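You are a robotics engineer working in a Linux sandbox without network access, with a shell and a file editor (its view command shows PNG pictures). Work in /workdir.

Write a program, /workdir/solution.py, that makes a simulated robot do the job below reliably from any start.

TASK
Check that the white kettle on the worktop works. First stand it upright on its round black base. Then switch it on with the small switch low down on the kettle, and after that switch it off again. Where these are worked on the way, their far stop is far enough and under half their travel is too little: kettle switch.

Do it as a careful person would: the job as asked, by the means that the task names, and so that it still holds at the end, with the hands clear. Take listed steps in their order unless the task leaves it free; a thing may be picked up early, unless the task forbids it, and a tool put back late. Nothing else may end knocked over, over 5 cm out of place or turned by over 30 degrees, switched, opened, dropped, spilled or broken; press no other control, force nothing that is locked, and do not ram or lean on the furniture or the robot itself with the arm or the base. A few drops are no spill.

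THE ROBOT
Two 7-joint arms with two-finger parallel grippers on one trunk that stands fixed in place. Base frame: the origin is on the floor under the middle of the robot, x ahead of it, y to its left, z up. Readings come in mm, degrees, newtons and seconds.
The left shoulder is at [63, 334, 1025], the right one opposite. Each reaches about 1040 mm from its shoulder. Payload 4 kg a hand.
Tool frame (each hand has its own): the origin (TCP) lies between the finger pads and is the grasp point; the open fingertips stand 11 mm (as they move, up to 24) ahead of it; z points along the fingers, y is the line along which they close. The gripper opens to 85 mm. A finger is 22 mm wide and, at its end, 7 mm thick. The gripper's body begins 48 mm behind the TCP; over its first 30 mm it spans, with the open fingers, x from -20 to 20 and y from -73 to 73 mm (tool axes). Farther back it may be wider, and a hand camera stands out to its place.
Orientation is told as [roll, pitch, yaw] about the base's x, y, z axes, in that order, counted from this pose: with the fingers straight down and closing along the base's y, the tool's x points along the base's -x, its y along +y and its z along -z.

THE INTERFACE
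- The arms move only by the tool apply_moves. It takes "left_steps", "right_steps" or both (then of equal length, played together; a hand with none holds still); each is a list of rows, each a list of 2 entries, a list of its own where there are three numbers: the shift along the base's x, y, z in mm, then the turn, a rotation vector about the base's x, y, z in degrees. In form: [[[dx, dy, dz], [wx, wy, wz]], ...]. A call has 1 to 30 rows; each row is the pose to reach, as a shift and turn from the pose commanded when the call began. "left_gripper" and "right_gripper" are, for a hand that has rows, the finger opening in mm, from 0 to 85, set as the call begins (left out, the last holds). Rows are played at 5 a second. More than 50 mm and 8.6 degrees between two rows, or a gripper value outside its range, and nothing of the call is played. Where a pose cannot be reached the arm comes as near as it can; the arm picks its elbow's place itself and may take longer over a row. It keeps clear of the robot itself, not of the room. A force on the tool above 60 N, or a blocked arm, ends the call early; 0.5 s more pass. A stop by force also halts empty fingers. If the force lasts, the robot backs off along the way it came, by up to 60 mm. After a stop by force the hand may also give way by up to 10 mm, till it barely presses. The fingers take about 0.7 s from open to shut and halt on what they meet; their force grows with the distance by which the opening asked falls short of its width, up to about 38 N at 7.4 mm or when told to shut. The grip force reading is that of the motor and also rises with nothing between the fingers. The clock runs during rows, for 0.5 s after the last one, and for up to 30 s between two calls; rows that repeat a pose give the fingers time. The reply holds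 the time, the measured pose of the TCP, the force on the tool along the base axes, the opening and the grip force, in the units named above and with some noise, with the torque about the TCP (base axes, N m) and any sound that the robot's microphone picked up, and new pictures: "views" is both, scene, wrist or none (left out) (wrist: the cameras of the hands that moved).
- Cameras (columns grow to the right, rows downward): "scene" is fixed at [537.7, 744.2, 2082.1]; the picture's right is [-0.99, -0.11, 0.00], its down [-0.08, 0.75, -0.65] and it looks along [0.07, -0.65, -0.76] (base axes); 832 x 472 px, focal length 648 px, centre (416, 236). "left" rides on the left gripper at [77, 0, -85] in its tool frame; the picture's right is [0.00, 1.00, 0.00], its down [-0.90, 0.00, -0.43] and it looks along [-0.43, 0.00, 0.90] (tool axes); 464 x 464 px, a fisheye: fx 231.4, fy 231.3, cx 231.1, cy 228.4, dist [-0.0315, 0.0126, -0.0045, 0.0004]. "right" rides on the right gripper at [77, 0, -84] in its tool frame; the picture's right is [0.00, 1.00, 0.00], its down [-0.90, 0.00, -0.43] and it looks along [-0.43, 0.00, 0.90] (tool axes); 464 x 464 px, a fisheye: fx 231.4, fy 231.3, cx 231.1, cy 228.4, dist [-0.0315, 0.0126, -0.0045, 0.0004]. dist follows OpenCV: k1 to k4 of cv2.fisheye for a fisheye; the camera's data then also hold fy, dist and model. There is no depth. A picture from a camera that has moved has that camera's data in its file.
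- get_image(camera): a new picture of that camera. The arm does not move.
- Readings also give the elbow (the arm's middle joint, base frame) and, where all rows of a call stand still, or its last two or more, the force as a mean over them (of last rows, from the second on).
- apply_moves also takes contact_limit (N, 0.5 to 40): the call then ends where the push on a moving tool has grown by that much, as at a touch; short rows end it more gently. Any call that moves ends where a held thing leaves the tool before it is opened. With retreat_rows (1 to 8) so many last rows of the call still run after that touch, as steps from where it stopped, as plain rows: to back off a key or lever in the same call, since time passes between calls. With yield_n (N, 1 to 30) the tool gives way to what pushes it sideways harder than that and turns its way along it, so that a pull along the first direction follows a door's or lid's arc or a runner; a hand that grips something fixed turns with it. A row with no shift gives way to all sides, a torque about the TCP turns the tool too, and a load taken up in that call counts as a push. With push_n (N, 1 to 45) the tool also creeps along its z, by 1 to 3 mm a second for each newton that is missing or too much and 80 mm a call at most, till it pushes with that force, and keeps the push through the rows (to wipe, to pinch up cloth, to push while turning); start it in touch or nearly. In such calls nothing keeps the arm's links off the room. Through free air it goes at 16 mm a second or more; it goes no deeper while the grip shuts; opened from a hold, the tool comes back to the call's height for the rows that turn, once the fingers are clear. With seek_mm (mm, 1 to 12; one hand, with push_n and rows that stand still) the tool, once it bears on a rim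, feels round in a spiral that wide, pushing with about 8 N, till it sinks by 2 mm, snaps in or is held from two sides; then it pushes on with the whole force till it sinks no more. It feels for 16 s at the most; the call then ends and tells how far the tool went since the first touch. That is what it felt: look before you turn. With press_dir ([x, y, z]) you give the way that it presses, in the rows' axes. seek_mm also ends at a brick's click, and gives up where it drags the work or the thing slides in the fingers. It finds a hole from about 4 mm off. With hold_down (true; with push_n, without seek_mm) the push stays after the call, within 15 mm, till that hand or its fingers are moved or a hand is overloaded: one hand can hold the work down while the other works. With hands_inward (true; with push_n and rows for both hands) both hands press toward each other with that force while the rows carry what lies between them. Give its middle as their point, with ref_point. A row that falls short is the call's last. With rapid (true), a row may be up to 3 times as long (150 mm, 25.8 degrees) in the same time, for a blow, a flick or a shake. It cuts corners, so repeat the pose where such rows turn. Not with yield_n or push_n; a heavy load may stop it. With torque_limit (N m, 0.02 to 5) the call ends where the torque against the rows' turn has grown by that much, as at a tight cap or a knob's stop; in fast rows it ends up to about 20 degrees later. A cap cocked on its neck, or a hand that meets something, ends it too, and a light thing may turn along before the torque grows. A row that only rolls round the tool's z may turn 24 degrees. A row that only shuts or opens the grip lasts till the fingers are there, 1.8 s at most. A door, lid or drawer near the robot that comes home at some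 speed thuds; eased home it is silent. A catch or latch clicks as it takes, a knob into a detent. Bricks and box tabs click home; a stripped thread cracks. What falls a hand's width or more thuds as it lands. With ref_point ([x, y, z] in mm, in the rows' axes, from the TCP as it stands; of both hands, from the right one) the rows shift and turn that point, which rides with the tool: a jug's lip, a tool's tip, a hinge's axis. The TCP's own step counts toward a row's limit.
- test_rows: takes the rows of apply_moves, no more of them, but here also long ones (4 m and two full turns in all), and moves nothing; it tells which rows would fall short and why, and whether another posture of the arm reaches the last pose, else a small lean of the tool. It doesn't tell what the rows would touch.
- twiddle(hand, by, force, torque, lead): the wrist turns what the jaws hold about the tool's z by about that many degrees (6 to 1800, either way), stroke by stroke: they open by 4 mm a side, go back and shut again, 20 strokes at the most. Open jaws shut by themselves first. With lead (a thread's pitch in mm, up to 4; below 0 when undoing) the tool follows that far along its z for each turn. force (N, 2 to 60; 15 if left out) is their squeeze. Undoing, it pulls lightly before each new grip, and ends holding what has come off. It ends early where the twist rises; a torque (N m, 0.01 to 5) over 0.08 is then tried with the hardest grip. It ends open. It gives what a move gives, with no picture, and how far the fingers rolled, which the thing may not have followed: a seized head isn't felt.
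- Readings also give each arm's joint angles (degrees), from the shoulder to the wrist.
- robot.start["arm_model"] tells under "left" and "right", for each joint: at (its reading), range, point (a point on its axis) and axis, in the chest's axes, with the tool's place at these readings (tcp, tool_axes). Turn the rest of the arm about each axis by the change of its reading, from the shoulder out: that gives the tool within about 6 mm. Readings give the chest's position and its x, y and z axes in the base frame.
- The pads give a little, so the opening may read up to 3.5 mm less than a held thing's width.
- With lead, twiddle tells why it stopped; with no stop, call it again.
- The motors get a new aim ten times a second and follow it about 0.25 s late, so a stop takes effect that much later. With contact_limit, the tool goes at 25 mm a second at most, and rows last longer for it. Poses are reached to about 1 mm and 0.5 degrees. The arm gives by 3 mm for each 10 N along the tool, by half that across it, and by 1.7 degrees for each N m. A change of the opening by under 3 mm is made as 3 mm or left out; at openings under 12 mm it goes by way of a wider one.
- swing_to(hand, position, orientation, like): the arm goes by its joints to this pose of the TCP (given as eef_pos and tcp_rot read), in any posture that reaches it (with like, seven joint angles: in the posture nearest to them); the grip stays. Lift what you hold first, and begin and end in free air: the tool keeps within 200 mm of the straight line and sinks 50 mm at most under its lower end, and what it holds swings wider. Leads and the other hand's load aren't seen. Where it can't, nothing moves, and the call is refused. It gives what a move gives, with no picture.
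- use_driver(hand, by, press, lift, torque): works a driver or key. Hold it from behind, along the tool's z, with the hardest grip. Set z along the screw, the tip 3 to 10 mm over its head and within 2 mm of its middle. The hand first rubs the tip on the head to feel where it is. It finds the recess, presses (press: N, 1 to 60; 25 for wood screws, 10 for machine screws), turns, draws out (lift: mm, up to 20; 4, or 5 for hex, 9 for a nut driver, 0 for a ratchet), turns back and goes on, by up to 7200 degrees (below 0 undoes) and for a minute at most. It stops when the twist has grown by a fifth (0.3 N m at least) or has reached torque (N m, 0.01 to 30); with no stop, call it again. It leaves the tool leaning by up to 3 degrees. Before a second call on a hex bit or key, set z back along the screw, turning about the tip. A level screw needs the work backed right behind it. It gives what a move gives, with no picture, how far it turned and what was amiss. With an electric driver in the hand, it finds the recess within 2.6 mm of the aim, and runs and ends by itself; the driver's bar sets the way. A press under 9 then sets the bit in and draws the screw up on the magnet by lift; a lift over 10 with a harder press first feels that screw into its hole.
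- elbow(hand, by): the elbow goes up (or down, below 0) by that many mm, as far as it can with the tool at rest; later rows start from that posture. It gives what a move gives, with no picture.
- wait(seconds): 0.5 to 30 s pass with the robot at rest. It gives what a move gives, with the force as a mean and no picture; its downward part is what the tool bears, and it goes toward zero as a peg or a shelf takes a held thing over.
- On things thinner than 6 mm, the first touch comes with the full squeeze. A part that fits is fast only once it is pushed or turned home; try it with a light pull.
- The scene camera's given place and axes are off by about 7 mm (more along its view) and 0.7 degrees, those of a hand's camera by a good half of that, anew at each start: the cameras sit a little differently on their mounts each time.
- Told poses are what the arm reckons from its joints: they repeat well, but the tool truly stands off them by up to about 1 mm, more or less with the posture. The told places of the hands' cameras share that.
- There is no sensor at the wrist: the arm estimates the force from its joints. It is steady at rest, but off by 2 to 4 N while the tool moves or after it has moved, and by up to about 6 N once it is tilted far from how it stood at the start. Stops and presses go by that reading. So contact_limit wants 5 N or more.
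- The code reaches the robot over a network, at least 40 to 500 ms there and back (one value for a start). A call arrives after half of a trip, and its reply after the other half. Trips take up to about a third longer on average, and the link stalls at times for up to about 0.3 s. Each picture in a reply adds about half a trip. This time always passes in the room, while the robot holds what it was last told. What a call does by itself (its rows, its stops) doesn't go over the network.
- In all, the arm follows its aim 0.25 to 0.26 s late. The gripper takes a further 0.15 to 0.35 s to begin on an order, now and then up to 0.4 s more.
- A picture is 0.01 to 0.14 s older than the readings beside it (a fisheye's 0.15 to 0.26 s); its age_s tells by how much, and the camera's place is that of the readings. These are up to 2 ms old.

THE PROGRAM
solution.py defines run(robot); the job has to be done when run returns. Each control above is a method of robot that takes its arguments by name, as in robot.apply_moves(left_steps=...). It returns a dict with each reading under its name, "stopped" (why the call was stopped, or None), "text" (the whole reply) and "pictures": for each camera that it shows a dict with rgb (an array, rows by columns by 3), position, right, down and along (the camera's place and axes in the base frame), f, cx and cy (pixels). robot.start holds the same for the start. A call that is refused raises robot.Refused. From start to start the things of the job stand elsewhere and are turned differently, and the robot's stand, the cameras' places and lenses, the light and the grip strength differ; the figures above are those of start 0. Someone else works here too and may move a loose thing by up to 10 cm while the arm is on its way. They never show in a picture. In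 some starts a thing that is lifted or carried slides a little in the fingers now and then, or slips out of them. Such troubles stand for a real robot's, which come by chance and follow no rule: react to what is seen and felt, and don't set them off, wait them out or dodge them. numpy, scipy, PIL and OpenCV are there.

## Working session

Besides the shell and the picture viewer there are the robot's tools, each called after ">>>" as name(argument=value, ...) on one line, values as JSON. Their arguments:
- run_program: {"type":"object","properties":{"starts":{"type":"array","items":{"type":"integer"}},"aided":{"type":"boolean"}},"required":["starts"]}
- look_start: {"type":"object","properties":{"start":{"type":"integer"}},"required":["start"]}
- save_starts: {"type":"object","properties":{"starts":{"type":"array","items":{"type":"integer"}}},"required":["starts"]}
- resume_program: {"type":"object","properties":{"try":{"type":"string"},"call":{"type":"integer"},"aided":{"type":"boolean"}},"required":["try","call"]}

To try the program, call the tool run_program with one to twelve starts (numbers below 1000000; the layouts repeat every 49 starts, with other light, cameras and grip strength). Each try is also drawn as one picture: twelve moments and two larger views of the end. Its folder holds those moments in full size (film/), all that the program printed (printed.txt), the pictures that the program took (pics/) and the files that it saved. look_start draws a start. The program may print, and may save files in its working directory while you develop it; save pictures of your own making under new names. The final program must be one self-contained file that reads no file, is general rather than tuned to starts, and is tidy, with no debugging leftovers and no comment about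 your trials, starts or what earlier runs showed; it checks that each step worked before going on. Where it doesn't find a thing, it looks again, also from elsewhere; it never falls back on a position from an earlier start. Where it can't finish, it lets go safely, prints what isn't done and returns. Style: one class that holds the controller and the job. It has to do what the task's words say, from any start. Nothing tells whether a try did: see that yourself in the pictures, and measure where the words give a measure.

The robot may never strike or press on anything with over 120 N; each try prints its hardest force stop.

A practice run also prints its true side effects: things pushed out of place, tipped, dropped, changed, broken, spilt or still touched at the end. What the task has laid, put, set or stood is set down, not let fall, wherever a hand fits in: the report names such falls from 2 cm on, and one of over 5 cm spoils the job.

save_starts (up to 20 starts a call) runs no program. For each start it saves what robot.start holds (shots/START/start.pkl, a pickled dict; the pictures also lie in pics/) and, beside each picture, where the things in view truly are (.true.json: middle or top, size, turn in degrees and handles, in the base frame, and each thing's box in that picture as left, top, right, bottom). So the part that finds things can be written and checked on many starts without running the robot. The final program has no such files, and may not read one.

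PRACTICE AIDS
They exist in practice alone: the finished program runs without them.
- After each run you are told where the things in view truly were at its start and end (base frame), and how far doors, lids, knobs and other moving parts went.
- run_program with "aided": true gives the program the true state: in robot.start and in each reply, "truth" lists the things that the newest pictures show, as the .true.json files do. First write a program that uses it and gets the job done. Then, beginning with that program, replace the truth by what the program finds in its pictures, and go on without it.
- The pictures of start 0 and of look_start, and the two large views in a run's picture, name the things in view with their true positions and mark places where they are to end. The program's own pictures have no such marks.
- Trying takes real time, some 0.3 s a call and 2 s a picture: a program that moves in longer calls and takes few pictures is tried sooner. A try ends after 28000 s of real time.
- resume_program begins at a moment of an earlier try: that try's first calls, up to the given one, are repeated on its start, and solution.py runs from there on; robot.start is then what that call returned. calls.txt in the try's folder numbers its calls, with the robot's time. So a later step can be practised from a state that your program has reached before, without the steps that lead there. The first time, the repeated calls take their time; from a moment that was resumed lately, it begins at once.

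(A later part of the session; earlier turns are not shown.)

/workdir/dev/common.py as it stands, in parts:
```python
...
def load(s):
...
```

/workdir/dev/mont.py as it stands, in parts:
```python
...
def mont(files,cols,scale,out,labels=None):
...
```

```bash
cd /workdir; ls; ls dev out runs; cat dev/common.py dev/lib.py dev/kin.py dev/exp6.py dev/mont.py
```

```text
dev
out
pics
runs
shots
solution.py
start0
dev:
common.py
exp1.py
exp2.py
exp3.py
exp4.py
exp5.py
exp6.py
kin.py
lib.py
list.py
mont.py
z.py

out:
a.png
bases.png
kettles.png
m0.png
m1.png
m2.png

runs:
004_start9
005_start9
006_start34
007_start36
008_start36
009_start42
009_start44
010_start14
010_start19
010_start2
010_start21
010_start25
010_start27
010_start30
010_start37
010_start41
010_start43
010_start5
010_start7
import json,pickle,numpy as np,os,cv2,sys
sys.path.insert(0,'/workdir/dev')
from mont import mont
def load(s):
    d=pickle.load(open(f'/workdir/shots/{s}/start.pkl','rb'))
    T={}
    for c in ('left','right','scene'):
        for t in json.load(open(f'/workdir/shots/{s}/pics/000_{c}.true.json'))['things']:
            n=t['name']
            if n=='kettle base' and 'top' not in t: n='base body'
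            T[n]=t
    return d,T
def proj(c,P):
    P=np.asarray(P,float)-np.array(c['position'])
    x=P@np.array(c['right']);y=P@np.array(c['down']);z=P@np.array(c['along'])
    if c.get('model')=='fisheye':
        r=np.hypot(x,y)+1e-9;t=np.arctan2(r,z);k=c['dist']
        td=t*(1+k[0]*t**2+k[1]*t**4+k[2]*t**6+k[3]*t**8)
        return np.stack([c['cx']+c['f']*td*x/r,c['cy']+c['fy']*td*y/r],-1)
    return np.stack([c['cx']+c['f']*x/z,c['cy']+c['f']*y/z],-1)
def crop(c,P,half_mm,size=240):
    uv=proj(c,P); d=np.linalg.norm(np.array(P)-c['position']); h=half_mm*c['f']/d
    s=size/(2*h)
    M=np.array([[s,0,size/2-s*uv[0]],[0,s,size/2-s*uv[1]]])
    return cv2.warpAffine(c['rgb'][...,::-1].copy(),M,(size,size),flags=cv2.INTER_CUBIC)
def hd(a): a=np.radians(a); return np.array([np.cos(a),np.sin(a),0])
Z=np.array([0,0,1.])
def kpose(T):
    k=T['kettle']; return np.array(k['centre'])-31*hd(k['yaw'])-98*Z,k['yaw']
def rect(c,O,u,v,ur,vr,s=3,grid=20,gam=0.7):
    U,V=np.meshgrid(np.arange(ur[0]*s,ur[1]*s)/s,np.arange(vr[1]*s,vr[0]*s,-1)/s)
    uv=proj(c,O+U[...,None]*u+V[...,None]*v).astype(np.float32)
    im=cv2.remap(c['rgb'][...,::-1].copy(),uv[...,0],uv[...,1],cv2.INTER_CUBIC)
    im=(255*(im/255.)**gam).astype(np.uint8)
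    if grid:
        o=im.copy()
        for x in range(-400,400,grid):
            if ur[0]<=x<ur[1]:
                X=int((x-ur[0])*s); cv2.line(o,(X,0),(X,im.shape[0]),(0,0,255),1); cv2.putText(im,str(x),(X,im.shape[0]-4),0,0.35,(0,255,255),1)
            if vr[0]<x<=vr[1]:
                Y=int((vr[1]-x)*s); cv2.line(o,(0,Y),(im.shape[1],Y),(0,0,255),1); cv2.putText(im,str(x),(0,Y),0,0.35,(0,255,255),1)
        im=cv2.addWeighted(im,0.7,o,0.3,0)
    return im
import numpy as np, pickle, cv2, warnings
warnings.filterwarnings('ignore')
from scipy.spatial.transform import Rotation as Rot
R0=np.diag([-1.,1,-1])
def rpy2R(r): return Rot.from_euler('xyz',r,degrees=True).as_matrix()@R0
def R2rpy(R): return Rot.from_matrix(R@R0.T).as_euler('xyz',degrees=True)
def unit(v): v=np.asarray(v,float); return v/np.linalg.norm(v)
def hd(a): a=np.radians(a); return np.array([np.cos(a),np.sin(a),0])
Z=np.array([0,0,1.])
def aim(az,pitch,roll=0):
    z=hd(az)*np.cos(np.radians(pitch))-Z*np.sin(np.radians(pitch))
    x=hd(az)*np.sin(np.radians(pitch))+Z*np.cos(np.radians(pitch))
    R=np.stack([x,np.cross(z,x),z],1)
    return R@Rot.from_euler('z',roll,degrees=True).as_matrix()
class B:
    def __init__(s,robot):
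        s.r=robot; s.last=robot.start; s.truth={}; s.upd(robot.start); s.n=0
        s.cmd={h:s.pose(h) for h in('left','right')}
        s.shots=[]
    def upd(s,o):
        s.last=o
        for l in o['text'].split('\n'):
            if 'sound' in l or 'heard' in l or 'click' in l: print('   >>',l)
        t=o.get('truth')
        if t:
            if isinstance(t,dict): t=t.get('things',t)
            for x in t:
                n=x['name']
                if n=='kettle base' and 'top' not in x: n='base body'
                s.truth[n]=x
        return o
    def pose(s,h): return np.array(s.last[h+'_eef_pos']),rpy2R(s.last[h+'_tcp_rot'])
    def rep(s,h,tag=''):
        o=s.last
        print(tag,'t',o['time'],h,o[h+'_eef_pos'],o[h+'_tcp_rot'],'F',o[h+'_wrist_force'],'M',o[h+'_moment'],'gap',o[h+'_finger_gap'],o[h+'_grasp_force'],'q',o[h+'_joint angles'],'stop',o['stopped'])
        extra=[l for l in o['text'].split('\n') if not l.startswith(('left_','right_','time','chest'))]
        if extra: print('    ',[e[:200] for e in extra])
    def move(s,h,p=None,R=None,grip=None,step=30,ang=6,hold=0,**kw):
        p0,Rc=s.cmd[h]
        p=p0 if p is None else np.array(p,float); R=Rc if R is None else R
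        w=Rot.from_matrix(R@Rc.T).as_rotvec(degrees=True); d=p-p0
        n=int(max(1,np.ceil(np.linalg.norm(d)/step),np.ceil(np.linalg.norm(w)/ang)))
        n=min(n,30-hold)
        rows=[[list(d*(i+1)/n),list(w*(i+1)/n)] for i in range(n)]
        rows+=[rows[-1]]*hold
        a={h+'_steps':rows}
        if grip is not None: a[h+'_gripper']=grip
        o=s.upd(s.r.apply_moves(**a,**kw))
        s.cmd[h]=(p,R) if not o['stopped'] else s.pose(h)
        return o
    def swing(s,h,p,R,like=None):
        kw={} if like is None else {'like':list(map(float,like))}
        o=s.upd(s.r.swing_to(hand=h,position=list(map(float,p)),orientation=list(map(float,R2rpy(R))),**kw))
        s.cmd[h]=(np.array(p,float),R) if not o['stopped'] else s.pose(h)
        return o
    def pic(s,c):
        o=s.r.get_image(camera=c); s.upd({**s.last,**o})
        s.shots.append((c,o['pictures'][c],dict(s.truth),{k:v for k,v in s.last.items() if k not in('pictures','truth')}))
        return o['pictures'][c]
    def save(s,f='shots.pkl'): pickle.dump(s.shots,open(f,'wb'))
    def kettle(s):
        k=s.truth['kettle']; return np.array(k['centre'])-31*hd(k['yaw'])-98*Z,k['yaw']
    def tr(s):
        k=s.truth['kettle']; print('   K',k['centre'],k['yaw'],k['tilt'],k['foot_top_z'],'SW',s.truth.get('kettle switch',{}).get('now'),'lid',s.truth.get('kettle lid',{}).get('now'),'B',s.truth.get('kettle base',{}).get('top'))
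    def br(s,h,tag=''):
        o=s.last; k=s.truth['kettle']
        print(tag,o[h+'_eef_pos'],o[h+'_tcp_rot'],'F',o[h+'_wrist_force'],'M',o[h+'_moment'],'gap',o[h+'_finger_gap'],o[h+'_grasp_force'],o['stopped'] or '','| K',k['centre'],k['yaw'],'tilt',k['tilt'],k['foot_top_z'][0],'SW',s.truth.get('kettle switch',{}).get('now'))
import numpy as np
Z=np.array([0,0,1.])
def nrm(v): return v/np.linalg.norm(v,axis=-1,keepdims=True)
def wrap(a): return (np.asarray(a)+180)%360-180
L1,L2,L3=420.8,314.4,309.5
SIGN={'left':np.array([-1,1,1,1,1,1,1]),'right':np.array([1,1,-1,1,-1,1,-1])}
LIM=np.array([175,126,175,145,175,117,175.])
def shoulder(h): return np.array([60,330. if h=='left' else -330.,1025])
def zyz(M,s):
    return np.degrees(np.stack([np.arctan2(s*M[...,1,2],s*M[...,0,2]),s*np.arccos(np.clip(M[...,2,2],-1,1)),np.arctan2(s*M[...,2,1],-s*M[...,2,0])],-1))
def ik(h,p,R,sw,flip,s1=1):
    S=shoulder(h); w=p-R[...,2]*L3; d=w-S; L=np.linalg.norm(d,axis=-1,keepdims=True); u=d/L
    Lc=np.clip(L,120,L1+L2-1); a=(L1**2-L2**2+Lc**2)/(2*Lc); r=np.sqrt(L1**2-a**2)
    up=nrm(Z-u[...,2:]*u); side=np.cross(u,up); sw=np.radians(sw)
    e=a*u+r*(np.cos(sw)*up+np.sin(sw)*side)
    upper=e/L1; fore=nrm(u*Lc-e); y=nrm(np.cross(upper,fore))
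    R3=np.stack([np.cross(y,upper),y,upper],-1); R4=np.stack([np.cross(y,fore),y,fore],-1)
    q4=np.degrees(np.arccos((upper*fore).sum(-1,keepdims=True)))
    q=np.concatenate([zyz(R3,s1),q4,zyz(np.swapaxes(R4,-1,-2)@R*[-1,-1,1],flip)],-1)*SIGN[h]
    return q,S+e,w,L[...,0]
def post(h,p,R):
    c=[]
    for fl in (1,-1):
        for sw in range(-40,41,10):
            q=ik(h,p,R,sw,fl)[0]; c.append((np.sum((q/LIM)**6)+(sw/100)**2,q))
    return min(c,key=lambda x:x[0])[1]
def both(b,T):
    n=1;D={}
    for h,(p,R) in T.items():
        p0,Rc=b.cmd[h]; w=Rot.from_matrix(R@Rc.T).as_rotvec(degrees=True); d=p-p0; D[h]=(d,w)
        n=int(max(n,np.ceil(np.linalg.norm(d)/45),np.ceil(np.linalg.norm(w)/8)))
    o=b.upd(b.r.apply_moves(**{h+'_steps':[[list(d*(i+1)/n),list(w*(i+1)/n)] for i in range(n)] for h,(d,w) in D.items()}))
    for h in T: b.cmd[h]=T[h]
def run(robot):
    b=B(robot)
    for c in ('scene','left','right'): b.shots.append((c,robot.start['pictures'][c],dict(b.truth),{k:v for k,v in b.last.items() if k not in('pictures','truth')}))
    both(b,{h:(np.array([400.,s*250,1290]),Rot.from_euler('y',-25,degrees=True).as_matrix()@R0) for h,s in (('left',1),('right',-1))})
    b.rep('left'); b.rep('right')
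    for h,s in (('left',1),('right',-1)):
        p,R=np.array([470.,s*290,1290]),aim(-s*20,40); q=post(h,p,R); print(q.round()); b.swing(h,p,R,q); b.rep(h)
    for c in ('scene','left','right'): b.pic(c)
    print(b.truth.keys())
    b.save()
import sys,cv2,numpy as np
def mont(files,cols,scale,out,labels=None):
    ims=[]
    for i,f in enumerate(files):
        im=cv2.imread(f) if isinstance(f,str) else f
        im=cv2.resize(im,None,fx=scale,fy=scale,interpolation=cv2.INTER_AREA if scale<1 else cv2.INTER_CUBIC)
        cv2.putText(im,str(labels[i]) if labels else str(i),(5,20),0,0.7,(0,255,255),2)
        ims.append(im)
    h=max(i.shape[0] for i in ims);w=max(i.shape[1] for i in ims)
    rows=(len(ims)+cols-1)//cols
    M=np.zeros((rows*h,cols*w,3),np.uint8)
    for i,im in enumerate(ims): M[i//cols*h:i//cols*h+im.shape[0],i%cols*w:i%cols*w+im.shape[1]]=im
    cv2.imwrite(out,M)
if __name__=='__main__':
    for k in range(3):
        ss=list(range(1+k*16,min(17+k*16,50)))
        mont([f'shots/{s}/pics/000_scene.png' for s in ss],4,0.6,f'out/m{k}.png',ss)
```

```bash
cd /workdir; cat dev/exp5.py; cat dev/list.py; cat shots/0/pics/000_scene.true.json | head -120
```

```text
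def grasp(K,yaw,r,al,be,roll,z=180):
    R=Rot.from_euler('z',yaw,degrees=True).as_matrix()@Rot.from_euler('x',be,degrees=True).as_matrix()@aim(180,al,roll)
    return K+hd(yaw)*r+Z*z,R
def post(h,p,R):
    c=[]
    for fl in (1,-1):
        for sw in range(-40,41,10):
            q=ik(h,p,R,sw,fl)[0]; c.append((np.sum((q/LIM)**8)+(sw/100)**2,q))
    return min(c,key=lambda x:x[0])[1]
def rows(b,h,poses):
    p0,Rc=b.cmd[h]
    r=[[list(p-p0),list(Rot.from_matrix(R@Rc.T).as_rotvec(degrees=True))] for p,R in poses]
    o=b.upd(b.r.apply_moves(**{h+'_steps':r})); b.cmd[h]=poses[-1] if not o['stopped'] else b.pose(h)
def run(robot):
    b=B(robot)
    K,yaw=b.kettle()
    p,R=K+hd(130)*330+Z*280,aim(-50,40); b.swing('left',p,R,post('left',p,R)); b.pic('left')
    G=(92,100,0,180)
    g,R=grasp(K,yaw,*G)
    p=g-R[:,2]*90; b.swing('right',p,R,post('right',p,R)); b.rep('right'); b.pic('right')
    b.move('right',g,grip=50); b.br('right','at')
    b.move('right',grip=0,hold=4); b.pic('left'); b.br('right','grip')
    for k in range(3):
        rows(b,'right',[grasp(K,yaw-k*32-i*8,*G) for i in range(1,5)]); b.pic('left'); b.br('right','rot'); print(b.kettle(),b.last['right_joint angles'])
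    g,R=b.cmd['right']; b.move('right',grip=50,hold=3); b.move('right',g-R[:,2]*110); b.pic('left')
    first=True
    for al,be in ((90,-90),(70,-90),(70,-65)):
        K,yaw=b.kettle()
        g,R=grasp(K,yaw,88,al,be,180)
        if R[0,2]<0: g,R=grasp(K,yaw,88,al,-be,180)
        p=g-R[:,2]*90
        if first: b.swing('right',p+Z*100-R[:,2]*30,R,post('right',p+Z*100-R[:,2]*30,R)); first=False
        b.move('right',p,R,grip=50); b.rep('right')
        b.move('right',g,contact_limit=10); b.br('right','at %d %d'%(al,be))
        b.move('right',grip=0,hold=4); b.br('right','grip')
        b.move('right',g+Z*45,step=8,hold=3); b.pic('left'); b.br('right','lift')
        b.move('right',g,step=8,hold=1); b.move('right',grip=50,hold=3); b.move('right',p); b.pic('left'); b.br('right','off')
    b.save()
import json,pickle,numpy as np,os
for s in sorted(int(x) for x in os.listdir('shots')):
    T={}
    for c in ('left','right','scene'):
        for t in json.load(open(f'shots/{s}/pics/000_{c}.true.json'))['things']: T[t['name']]=t
    d=pickle.load(open(f'shots/{s}/start.pkl','rb'))
    k=T.get('kettle'); b=T.get('kettle base'); sw=T.get('kettle switch'); l=T.get('kettle lid')
    a=np.radians(k['yaw']); R=np.array([[np.cos(a),np.sin(a)],[-np.sin(a),np.cos(a)]])
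    c=np.array(k['centre'][:2])
    swl=R@(np.array(sw['handles'][0][:2])-c) if sw else None
    print(s,k['centre'],k['size'],k['yaw'],k['tilt'],k['foot_top_z'],'B',b and b.get('top',b),b and b.get('yaw'),'sw',None if swl is None else swl.round(),sw and sw['now'],'mug',T.get('mug',{}).get('centre'),'cam',d['pictures']['scene']['position'].round(), [n for n in T if not n.startswith('kettle') and n!='mug'])
{"time_s": 0.0, "things": [{"name": "kettle", "centre": [560.0, -219.0, 1008.0], "size": [219.0, 156.0, 196.0], "yaw": -79.0, "tilt": 0, "foot_top_z": [910.0, 1106.0], "handles": [[578.0, -311.0, 1023.0]], "box": [423, 168, 493, 289]}, {"name": "kettle base", "top": [965.0, 116.0, 927.0], "size": [20.0, 20.0], "yaw": 54.0}, {"name": "kettle switch", "centre": [470.0, -261.0, 932.0], "handles": [[466.0, -264.0, 936.0]], "moves": "turns", "axis": [0.66, -0.75, 0.0], "pivot": [499.0, -235.0, 932.0], "now": -0.0, "shut_open": [0.0, 14.0], "box": [491, 228, 504, 240]}, {"name": "kettle lid", "centre": [555.0, -191.0, 1109.0], "handles": [[551.0, -175.0, 1132.0]], "moves": "turns", "axis": [0.98, 0.19, 0.0], "pivot": [566.0, -248.0, 1109.0], "now": -0.0, "shut_open": [0.0, 82.0], "box": [432, 179, 490, 218]}, {"name": "mug", "centre": [633.0, 105.0, 957.0], "size": [116.0, 78.0, 95.0], "yaw": 155.0, "tilt": 0, "foot_top_z": [910.0, 1005.0], "handles": [[584.0, 128.0, 965.0]], "box": [379, 325, 434, 384]}, {"name": "toaster browning dial", "centre": [678.0, -421.0, 948.0], "handles": [[677.0, -421.0, 948.0]], "moves": "turns", "axis": [1.0, -0.09, 0.0], "pivot": [684.0, -421.0, 948.0], "now": 100.0, "shut_open": [0.0, 250.0], "box": [411, 171, 418, 180]}]}
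```

```bash
cd /workdir; cat > /tmp/v.py <<'E'
import pickle,sys
sys.path.insert(0,'dev')
from common import *
ims=[];lab=[]
for s in (30,2,37,21,14,43):
    S=pickle.load(open(f'runs/010_start{s}/shots.pkl','rb'))
    for i in (3,4,5):
        c,p,T,r=S[i]
        im=p['rgb'][...,::-1].copy()
        if c=='scene': im=im[:464,150:150+560]
        ims.append(im);lab.append(f'{s}{c}')
mont(ims[:9],3,1,'out/a.png',lab[:9]); mont(ims[9:],3,1,'out/b.png',lab[9:])
print(S[3][1].keys())
E
python3 /tmp/v.py; python3 dev/list.py | cut -c1-150
```

```text
dict_keys(['position', 'right', 'down', 'along', 'f', 'cx', 'cy', 'age_s', 'rgb'])
0 [560.0, -219.0, 1008.0] [219.0, 156.0, 196.0] -79.0 0 [910.0, 1106.0] B [965.0, 116.0, 927.0] 54.0 sw [  26. -101.] -0.0 mug [633.0, 105.0, 957.0] c
1 [628.0, -68.0, 1008.0] [219.0, 156.0, 196.0] 2.0 0 [910.0, 1106.0] B [881.0, 202.0, 927.0] 125.0 sw [  28. -100.] -0.0 mug [573.0, 220.0, 957.0] cam
2 [782.0, 24.0, 1008.0] [219.0, 156.0, 196.0] 44.0 0 [910.0, 1106.0] B [788.0, 312.0, 927.0] -169.0 sw [  26. -101.] -0.0 mug [588.0, 258.0, 957.0] ca
3 [513.0, -231.0, 1008.0] [219.0, 156.0, 196.0] -79.0 0 [910.0, 1106.0] B [948.0, 93.0, 927.0] 100.0 sw [  27. -100.] -0.0 mug [590.0, 94.0, 957.0] ca
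4 [747.0, -20.0, 1008.0] [219.0, 156.0, 196.0] 171.0 0 [910.0, 1106.0] B [877.0, 229.0, 927.0] 140.0 sw [  27. -101.] -0.0 mug [593.0, 254.0, 957.0] c
5 [641.0, -55.0, 1008.0] [219.0, 156.0, 196.0] -80.0 0 [910.0, 1106.0] B [956.0, 131.0, 930.0] -166.0 sw [  27. -101.] -0.0 mug [598.0, 207.0, 957.0] 
6 [634.0, -116.0, 1008.0] [219.0, 156.0, 196.0] -101.0 0 [910.0, 1106.0] B [876.0, -105.0, 927.0] 18.0 sw [  27. -101.] -0.0 mug [681.0, 154.0, 957.0]
7 [538.0, -276.0, 1008.0] [219.0, 156.0, 196.0] -75.0 0 [910.0, 1106.0] B [904.0, 51.0, 916.0] 80.0 sw [  26. -100.] -0.0 mug [595.0, 142.0, 957.0] ca
8 [612.0, -80.0, 1008.0] [219.0, 156.0, 196.0] -96.0 0 [910.0, 1106.0] B [856.0, -42.0, 927.0] -149.0 sw [  25. -102.] -0.0 mug [616.0, 196.0, 957.0] 
9 [622.0, -32.0, 1008.0] [219.0, 156.0, 196.0] 177.0 0 [910.0, 1106.0] B [894.0, 185.0, 927.0] -78.0 sw [  26. -101.] -0.0 mug [642.0, 253.0, 957.0] c
10 [577.0, 28.0, 1008.0] [219.0, 156.0, 196.0] 138.0 0 [910.0, 1106.0] B [890.0, 54.0, 927.0] 178.0 sw [  27. -101.] -0.0 mug [556.0, 276.0, 957.0] ca
11 [518.0, -211.0, 1008.0] [219.0, 156.0, 196.0] 68.0 0 [910.0, 1106.0] B [962.0, 124.0, 927.0] -162.0 sw [  27. -101.] -0.0 mug [573.0, 105.0, 957.0]
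12 [659.0, -85.0, 1008.0] [219.0, 156.0, 196.0] -89.0 0 [910.0, 1106.0] B [921.0, 44.0, 927.0] 113.0 sw [  26. -100.] -0.0 mug [585.0, 155.0, 957.0] c
13 [591.0, -2.0, 1008.0] [219.0, 156.0, 196.0] -66.0 0 [910.0, 1106.0] B [889.0, 53.0, 927.0] 107.0 sw [  26. -101.] -0.0 mug [576.0, 229.0, 957.0] ca
14 [506.0, 357.0, 1008.0] [219.0, 156.0, 196.0] 51.0 0 [910.0, 1106.0] B [658.0, 789.0, 927.0] 102.0 sw [  28. -101.] -0.0 mug [321.0, 574.0, 957.0] c
15 [569.0, 16.0, 1008.0] [219.0, 156.0, 196.0] 162.0 0 [910.0, 1106.0] B [905.0, 189.0, 927.0] -30.0 sw [  25. -101.] -0.0 mug [583.0, 213.0, 957.0] c
16 [656.0, 3.0, 1008.0] [219.0, 156.0, 196.0] -55.0 0 [910.0, 1106.0] B [851.0, 163.0, 927.0] -95.0 sw [  27. -102.] -0.0 mug [601.0, 237.0, 957.0] ca
17 [723.0, -78.0, 1008.0] [219.0, 156.0, 196.0] 88.0 0 [910.0, 1106.0] B [978.0, -95.0, 927.0] -22.0 sw [  28. -101.] -0.0 mug [638.0, 112.0, 957.0] c
18 [614.0, 40.0, 1008.0] [219.0, 156.0, 196.0] -159.0 0 [910.0, 1106.0] B [936.0, 244.0, 927.0] 21.0 sw [  27. -100.] -0.0 mug [614.0, 221.0, 957.0] c
19 [735.0, 97.0, 1008.0] [219.0, 156.0, 196.0] 144.0 0 [910.0, 1106.0] B [804.0, 244.0, 927.0] -47.0 sw [  26. -101.] -0.0 mug [550.0, 300.0, 957.0] c
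20 [583.0, -119.0, 1008.0] [219.0, 156.0, 196.0] 14.0 0 [910.0, 1106.0] B [876.0, 52.0, 927.0] -16.0 sw [  26. -100.] -0.0 mug [595.0, 223.0, 957.0] c
21 [730.0, -139.0, 1008.0] [219.0, 156.0, 196.0] 2.0 0 [910.0, 1106.0] B [898.0, 51.0, 927.0] -49.0 sw [  26. -101.] -0.0 mug [657.0, 152.0, 957.0] ca
22 [675.0, -12.0, 1008.0] [219.0, 156.0, 196.0] 172.0 0 [910.0, 1106.0] B [928.0, 211.0, 927.0] -97.0 sw [  26. -101.] -0.0 mug [623.0, 252.0, 957.0] 
23 [607.0, -85.0, 1008.0] [219.0, 156.0, 196.0] 109.0 0 [910.0, 1106.0] B [990.0, -76.0, 927.0] -2.0 sw [  27. -101.] -0.0 mug [680.0, 140.0, 957.0] c
24 [720.0, -63.0, 1008.0] [219.0, 156.0, 196.0] 171.0 0 [910.0, 1106.0] B [887.0, 201.0, 927.0] 39.0 sw [  26. -101.] -0.0 mug [616.0, 211.0, 957.0] c
25 [676.0, -108.0, 1008.0] [219.0, 156.0, 196.0] 2.0 0 [910.0, 1106.0] B [961.0, 72.0, 927.0] -149.0 sw [  27. -101.] -0.0 mug [608.0, 178.0, 957.0] c
26 [711.0, -15.0, 1008.0] [219.0, 156.0, 196.0] -101.0 0 [910.0, 1106.0] B [837.0, 249.0, 927.0] 77.0 sw [  27. -101.] -0.0 mug [630.0, 202.0, 957.0] 
27 [567.0, -111.0, 1008.0] [219.0, 156.0, 196.0] 82.0 0 [910.0, 1106.0] B [898.0, 173.0, 927.0] 16.0 sw [  27. -101.] -0.0 mug [618.0, 192.0, 957.0] c
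28 [700.0, -6.0, 1008.0] [219.0, 156.0, 196.0] -94.0 0 [910.0, 1106.0] B [925.0, 196.0, 927.0] -88.0 sw [  26. -101.] -0.0 mug [605.0, 254.0, 957.0] c
29 [612.0, -100.0, 1008.0] [219.0, 156.0, 196.0] -114.0 0 [910.0, 1106.0] B [948.0, 151.0, 927.0] 29.0 sw [  27. -101.] -0.0 mug [649.0, 226.0, 957.0]
30 [831.0, -4.0, 1008.0] [219.0, 156.0, 196.0] 4.0 0 [910.0, 1106.0] B [928.0, 336.0, 927.0] 134.0 sw [  27. -101.] -0.0 mug [658.0, 254.0, 957.0] cam
31 [557.0, 47.0, 1008.0] [219.0, 156.0, 196.0] 29.0 0 [910.0, 1106.0] B [895.0, 372.0, 927.0] 107.0 sw [  27. -101.] -0.0 mug [571.0, 245.0, 957.0] ca
32 [625.0, -8.0, 1008.0] [219.0, 156.0, 196.0] 148.0 0 [910.0, 1106.0] B [960.0, -5.0, 927.0] -162.0 sw [  27. -101.] -0.0 mug [650.0, 199.0, 957.0] c
33 [612.0, 34.0, 1008.0] [219.0, 156.0, 196.0] 98.0 0 [910.0, 1106.0] B [946.0, 17.0, 927.0] 41.0 sw [  27. -102.] -0.0 mug [634.0, 232.0, 957.0] cam 
34 [595.0, -54.0, 1008.0] [219.0, 156.0, 196.0] -142.0 0 [910.0, 1106.0] B [1004.0, -44.0, 927.0] -137.0 sw [  27. -101.] -0.0 mug [655.0, 171.0, 957.
35 [586.0, -96.0, 1008.0] [219.0, 156.0, 196.0] 13.0 0 [910.0, 1106.0] B [918.0, 132.0, 927.0] -24.0 sw [  26. -100.] -0.0 mug [618.0, 194.0, 957.0] c
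36 [643.0, -110.0, 1008.0] [219.0, 156.0, 196.0] 157.0 0 [910.0, 1106.0] B [941.0, -114.0, 927.0] 123.0 sw [  26. -101.] -0.0 mug [665.0, 148.0, 957.0
37 [788.0, 19.0, 1008.0] [219.0, 156.0, 196.0] -34.0 0 [910.0, 1106.0] B [868.0, 198.0, 927.0] -54.0 sw [  26. -102.] -0.0 mug [614.0, 255.0, 957.0] c
38 [574.0, -64.0, 1008.0] [219.0, 156.0, 196.0] -81.0 0 [910.0, 1106.0] B [959.0, 237.0, 927.0] 172.0 sw [  25. -101.] -0.0 mug [607.0, 245.0, 957.0] 
39 [538.0, 7.0, 1008.0] [219.0, 156.0, 196.0] -55.0 0 [910.0, 1106.0] B [944.0, 191.0, 928.0] 128.0 sw [  26. -101.] -0.0 mug [569.0, 222.0, 957.0] ca
40 [547.0, -178.0, 1008.0] [219.0, 156.0, 196.0] -11.0 0 [910.0, 1106.0] B {'name': 'kettle base', 'centre': [827.0, -19.0, 921.0], 'size': [179.0, 17
41 [626.0, -91.0, 1008.0] [219.0, 156.0, 196.0] -4.0 0 [910.0, 1106.0] B [849.0, 194.0, 927.0] -170.0 sw [  27. -100.] -0.0 mug [588.0, 207.0, 957.0] 
42 [572.0, -39.0, 1008.0] [219.0, 156.0, 196.0] -11.0 0 [910.0, 1106.0] B [957.0, 167.0, 927.0] 104.0 sw [  27. -101.] -0.0 mug [586.0, 211.0, 957.0] 
43 [626.0, 491.0, 1008.0] [219.0, 156.0, 196.0] 29.0 0 [910.0, 1106.0] B [853.0, 227.0, 931.0] -44.0 sw [  27. -102.] -0.0 mug None cam [1054.  517. 1
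44 [598.0, -1.0, 1008.0] [219.0, 156.0, 196.0] 6.0 0 [910.0, 1106.0] B [847.0, 238.0, 927.0] -4.0 sw [  27. -101.] -0.0 mug [593.0, 297.0, 957.0] cam 
45 [568.0, -77.0, 1008.0] [219.0, 156.0, 196.0] 168.0 0 [910.0, 1106.0] B [834.0, -26.0, 927.0] -89.0 sw [  27. -101.] -0.0 mug [600.0, 90.0, 957.0] c
46 [592.0, -119.0, 1008.0] [219.0, 156.0, 196.0] 5.0 0 [910.0, 1106.0] B [864.0, 23.0, 927.0] -122.0 sw [  27. -101.] -0.0 mug [615.0, 101.0, 957.0] c
47 [619.0, 38.0, 1008.0] [219.0, 156.0, 196.0] -79.0 0 [910.0, 1106.0] B [793.0, 311.0, 927.0] 97.0 sw [  26. -102.] -0.0 mug [611.0, 269.0, 957.0] ca
48 [650.0, -105.0, 1008.0] [219.0, 156.0, 196.0] 152.0 0 [910.0, 1106.0] B [982.0, 140.0, 927.0] 122.0 sw [  26. -100.] -0.0 mug [612.0, 125.0, 957.0]
49 [560.0, -219.0, 1008.0] [219.0, 156.0, 196.0] -79.0 0 [910.0, 1106.0] B [970.0, 103.0, 927.0] 61.0 sw [  26. -101.] -0.0 mug [633.0, 105.0, 957.0] 
50 [628.0, -68.0, 1008.0] [219.0, 156.0, 196.0] 2.0 0 [910.0, 1106.0] B [881.0, 202.0, 927.0] 125.0 sw [  27. -101.] -0.0 mug [573.0, 220.0, 957.0] ca
51 [782.0, 24.0, 1008.0] [219.0, 156.0, 196.0] 44.0 0 [910.0, 1106.0] B [788.0, 312.0, 927.0] -169.0 sw [  26. -101.] -0.0 mug [588.0, 258.0, 957.0] c
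52 [513.0, -231.0, 1008.0] [219.0, 156.0, 196.0] -79.0 0 [910.0, 1106.0] B [948.0, 93.0, 927.0] 100.0 sw [  27. -100.] -0.0 mug [590.0, 94.0, 957.0] c
53 [747.0, -20.0, 1008.0] [219.0, 156.0, 196.0] 171.0 0 [910.0, 1106.0] B [877.0, 229.0, 927.0] 140.0 sw [  27. -101.] -0.0 mug [593.0, 254.0, 957.0] 
54 [641.0, -55.0, 1008.0] [219.0, 156.0, 196.0] -80.0 0 [910.0, 1106.0] B [956.0, 131.0, 930.0] -166.0 sw [  27. -101.] -0.0 mug [598.0, 207.0, 957.0]
55 [634.0, -116.0, 1008.0] [219.0, 156.0, 196.0] -101.0 0 [910.0, 1106.0] B [876.0, -105.0, 927.0] 18.0 sw [  27. -101.] -0.0 mug [681.0, 154.0, 957.0
56 [538.0, -276.0, 1008.0] [219.0, 156.0, 196.0] -75.0 0 [910.0, 1106.0] B [906.0, 52.0, 916.0] 81.0 sw [  26. -100.] -0.0 mug [595.0, 142.0, 957.0] c
57 [612.0, -80.0, 1008.0] [219.0, 156.0, 196.0] -96.0 0 [910.0, 1106.0] B [856.0, -42.0, 927.0] -149.0 sw [  25. -102.] -0.0 mug [616.0, 196.0, 957.0]
58 [622.0, -32.0, 1008.0] [219.0, 156.0, 196.0] 177.0 0 [910.0, 1106.0] B [894.0, 185.0, 927.0] -78.0 sw [  26. -101.] -0.0 mug [642.0, 253.0, 957.0] 
59 [577.0, 28.0, 1008.0] [219.0, 156.0, 196.0] 138.0 0 [910.0, 1106.0] B [890.0, 54.0, 927.0] 178.0 sw [  27. -101.] -0.0 mug [556.0, 276.0, 957.0] ca
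```

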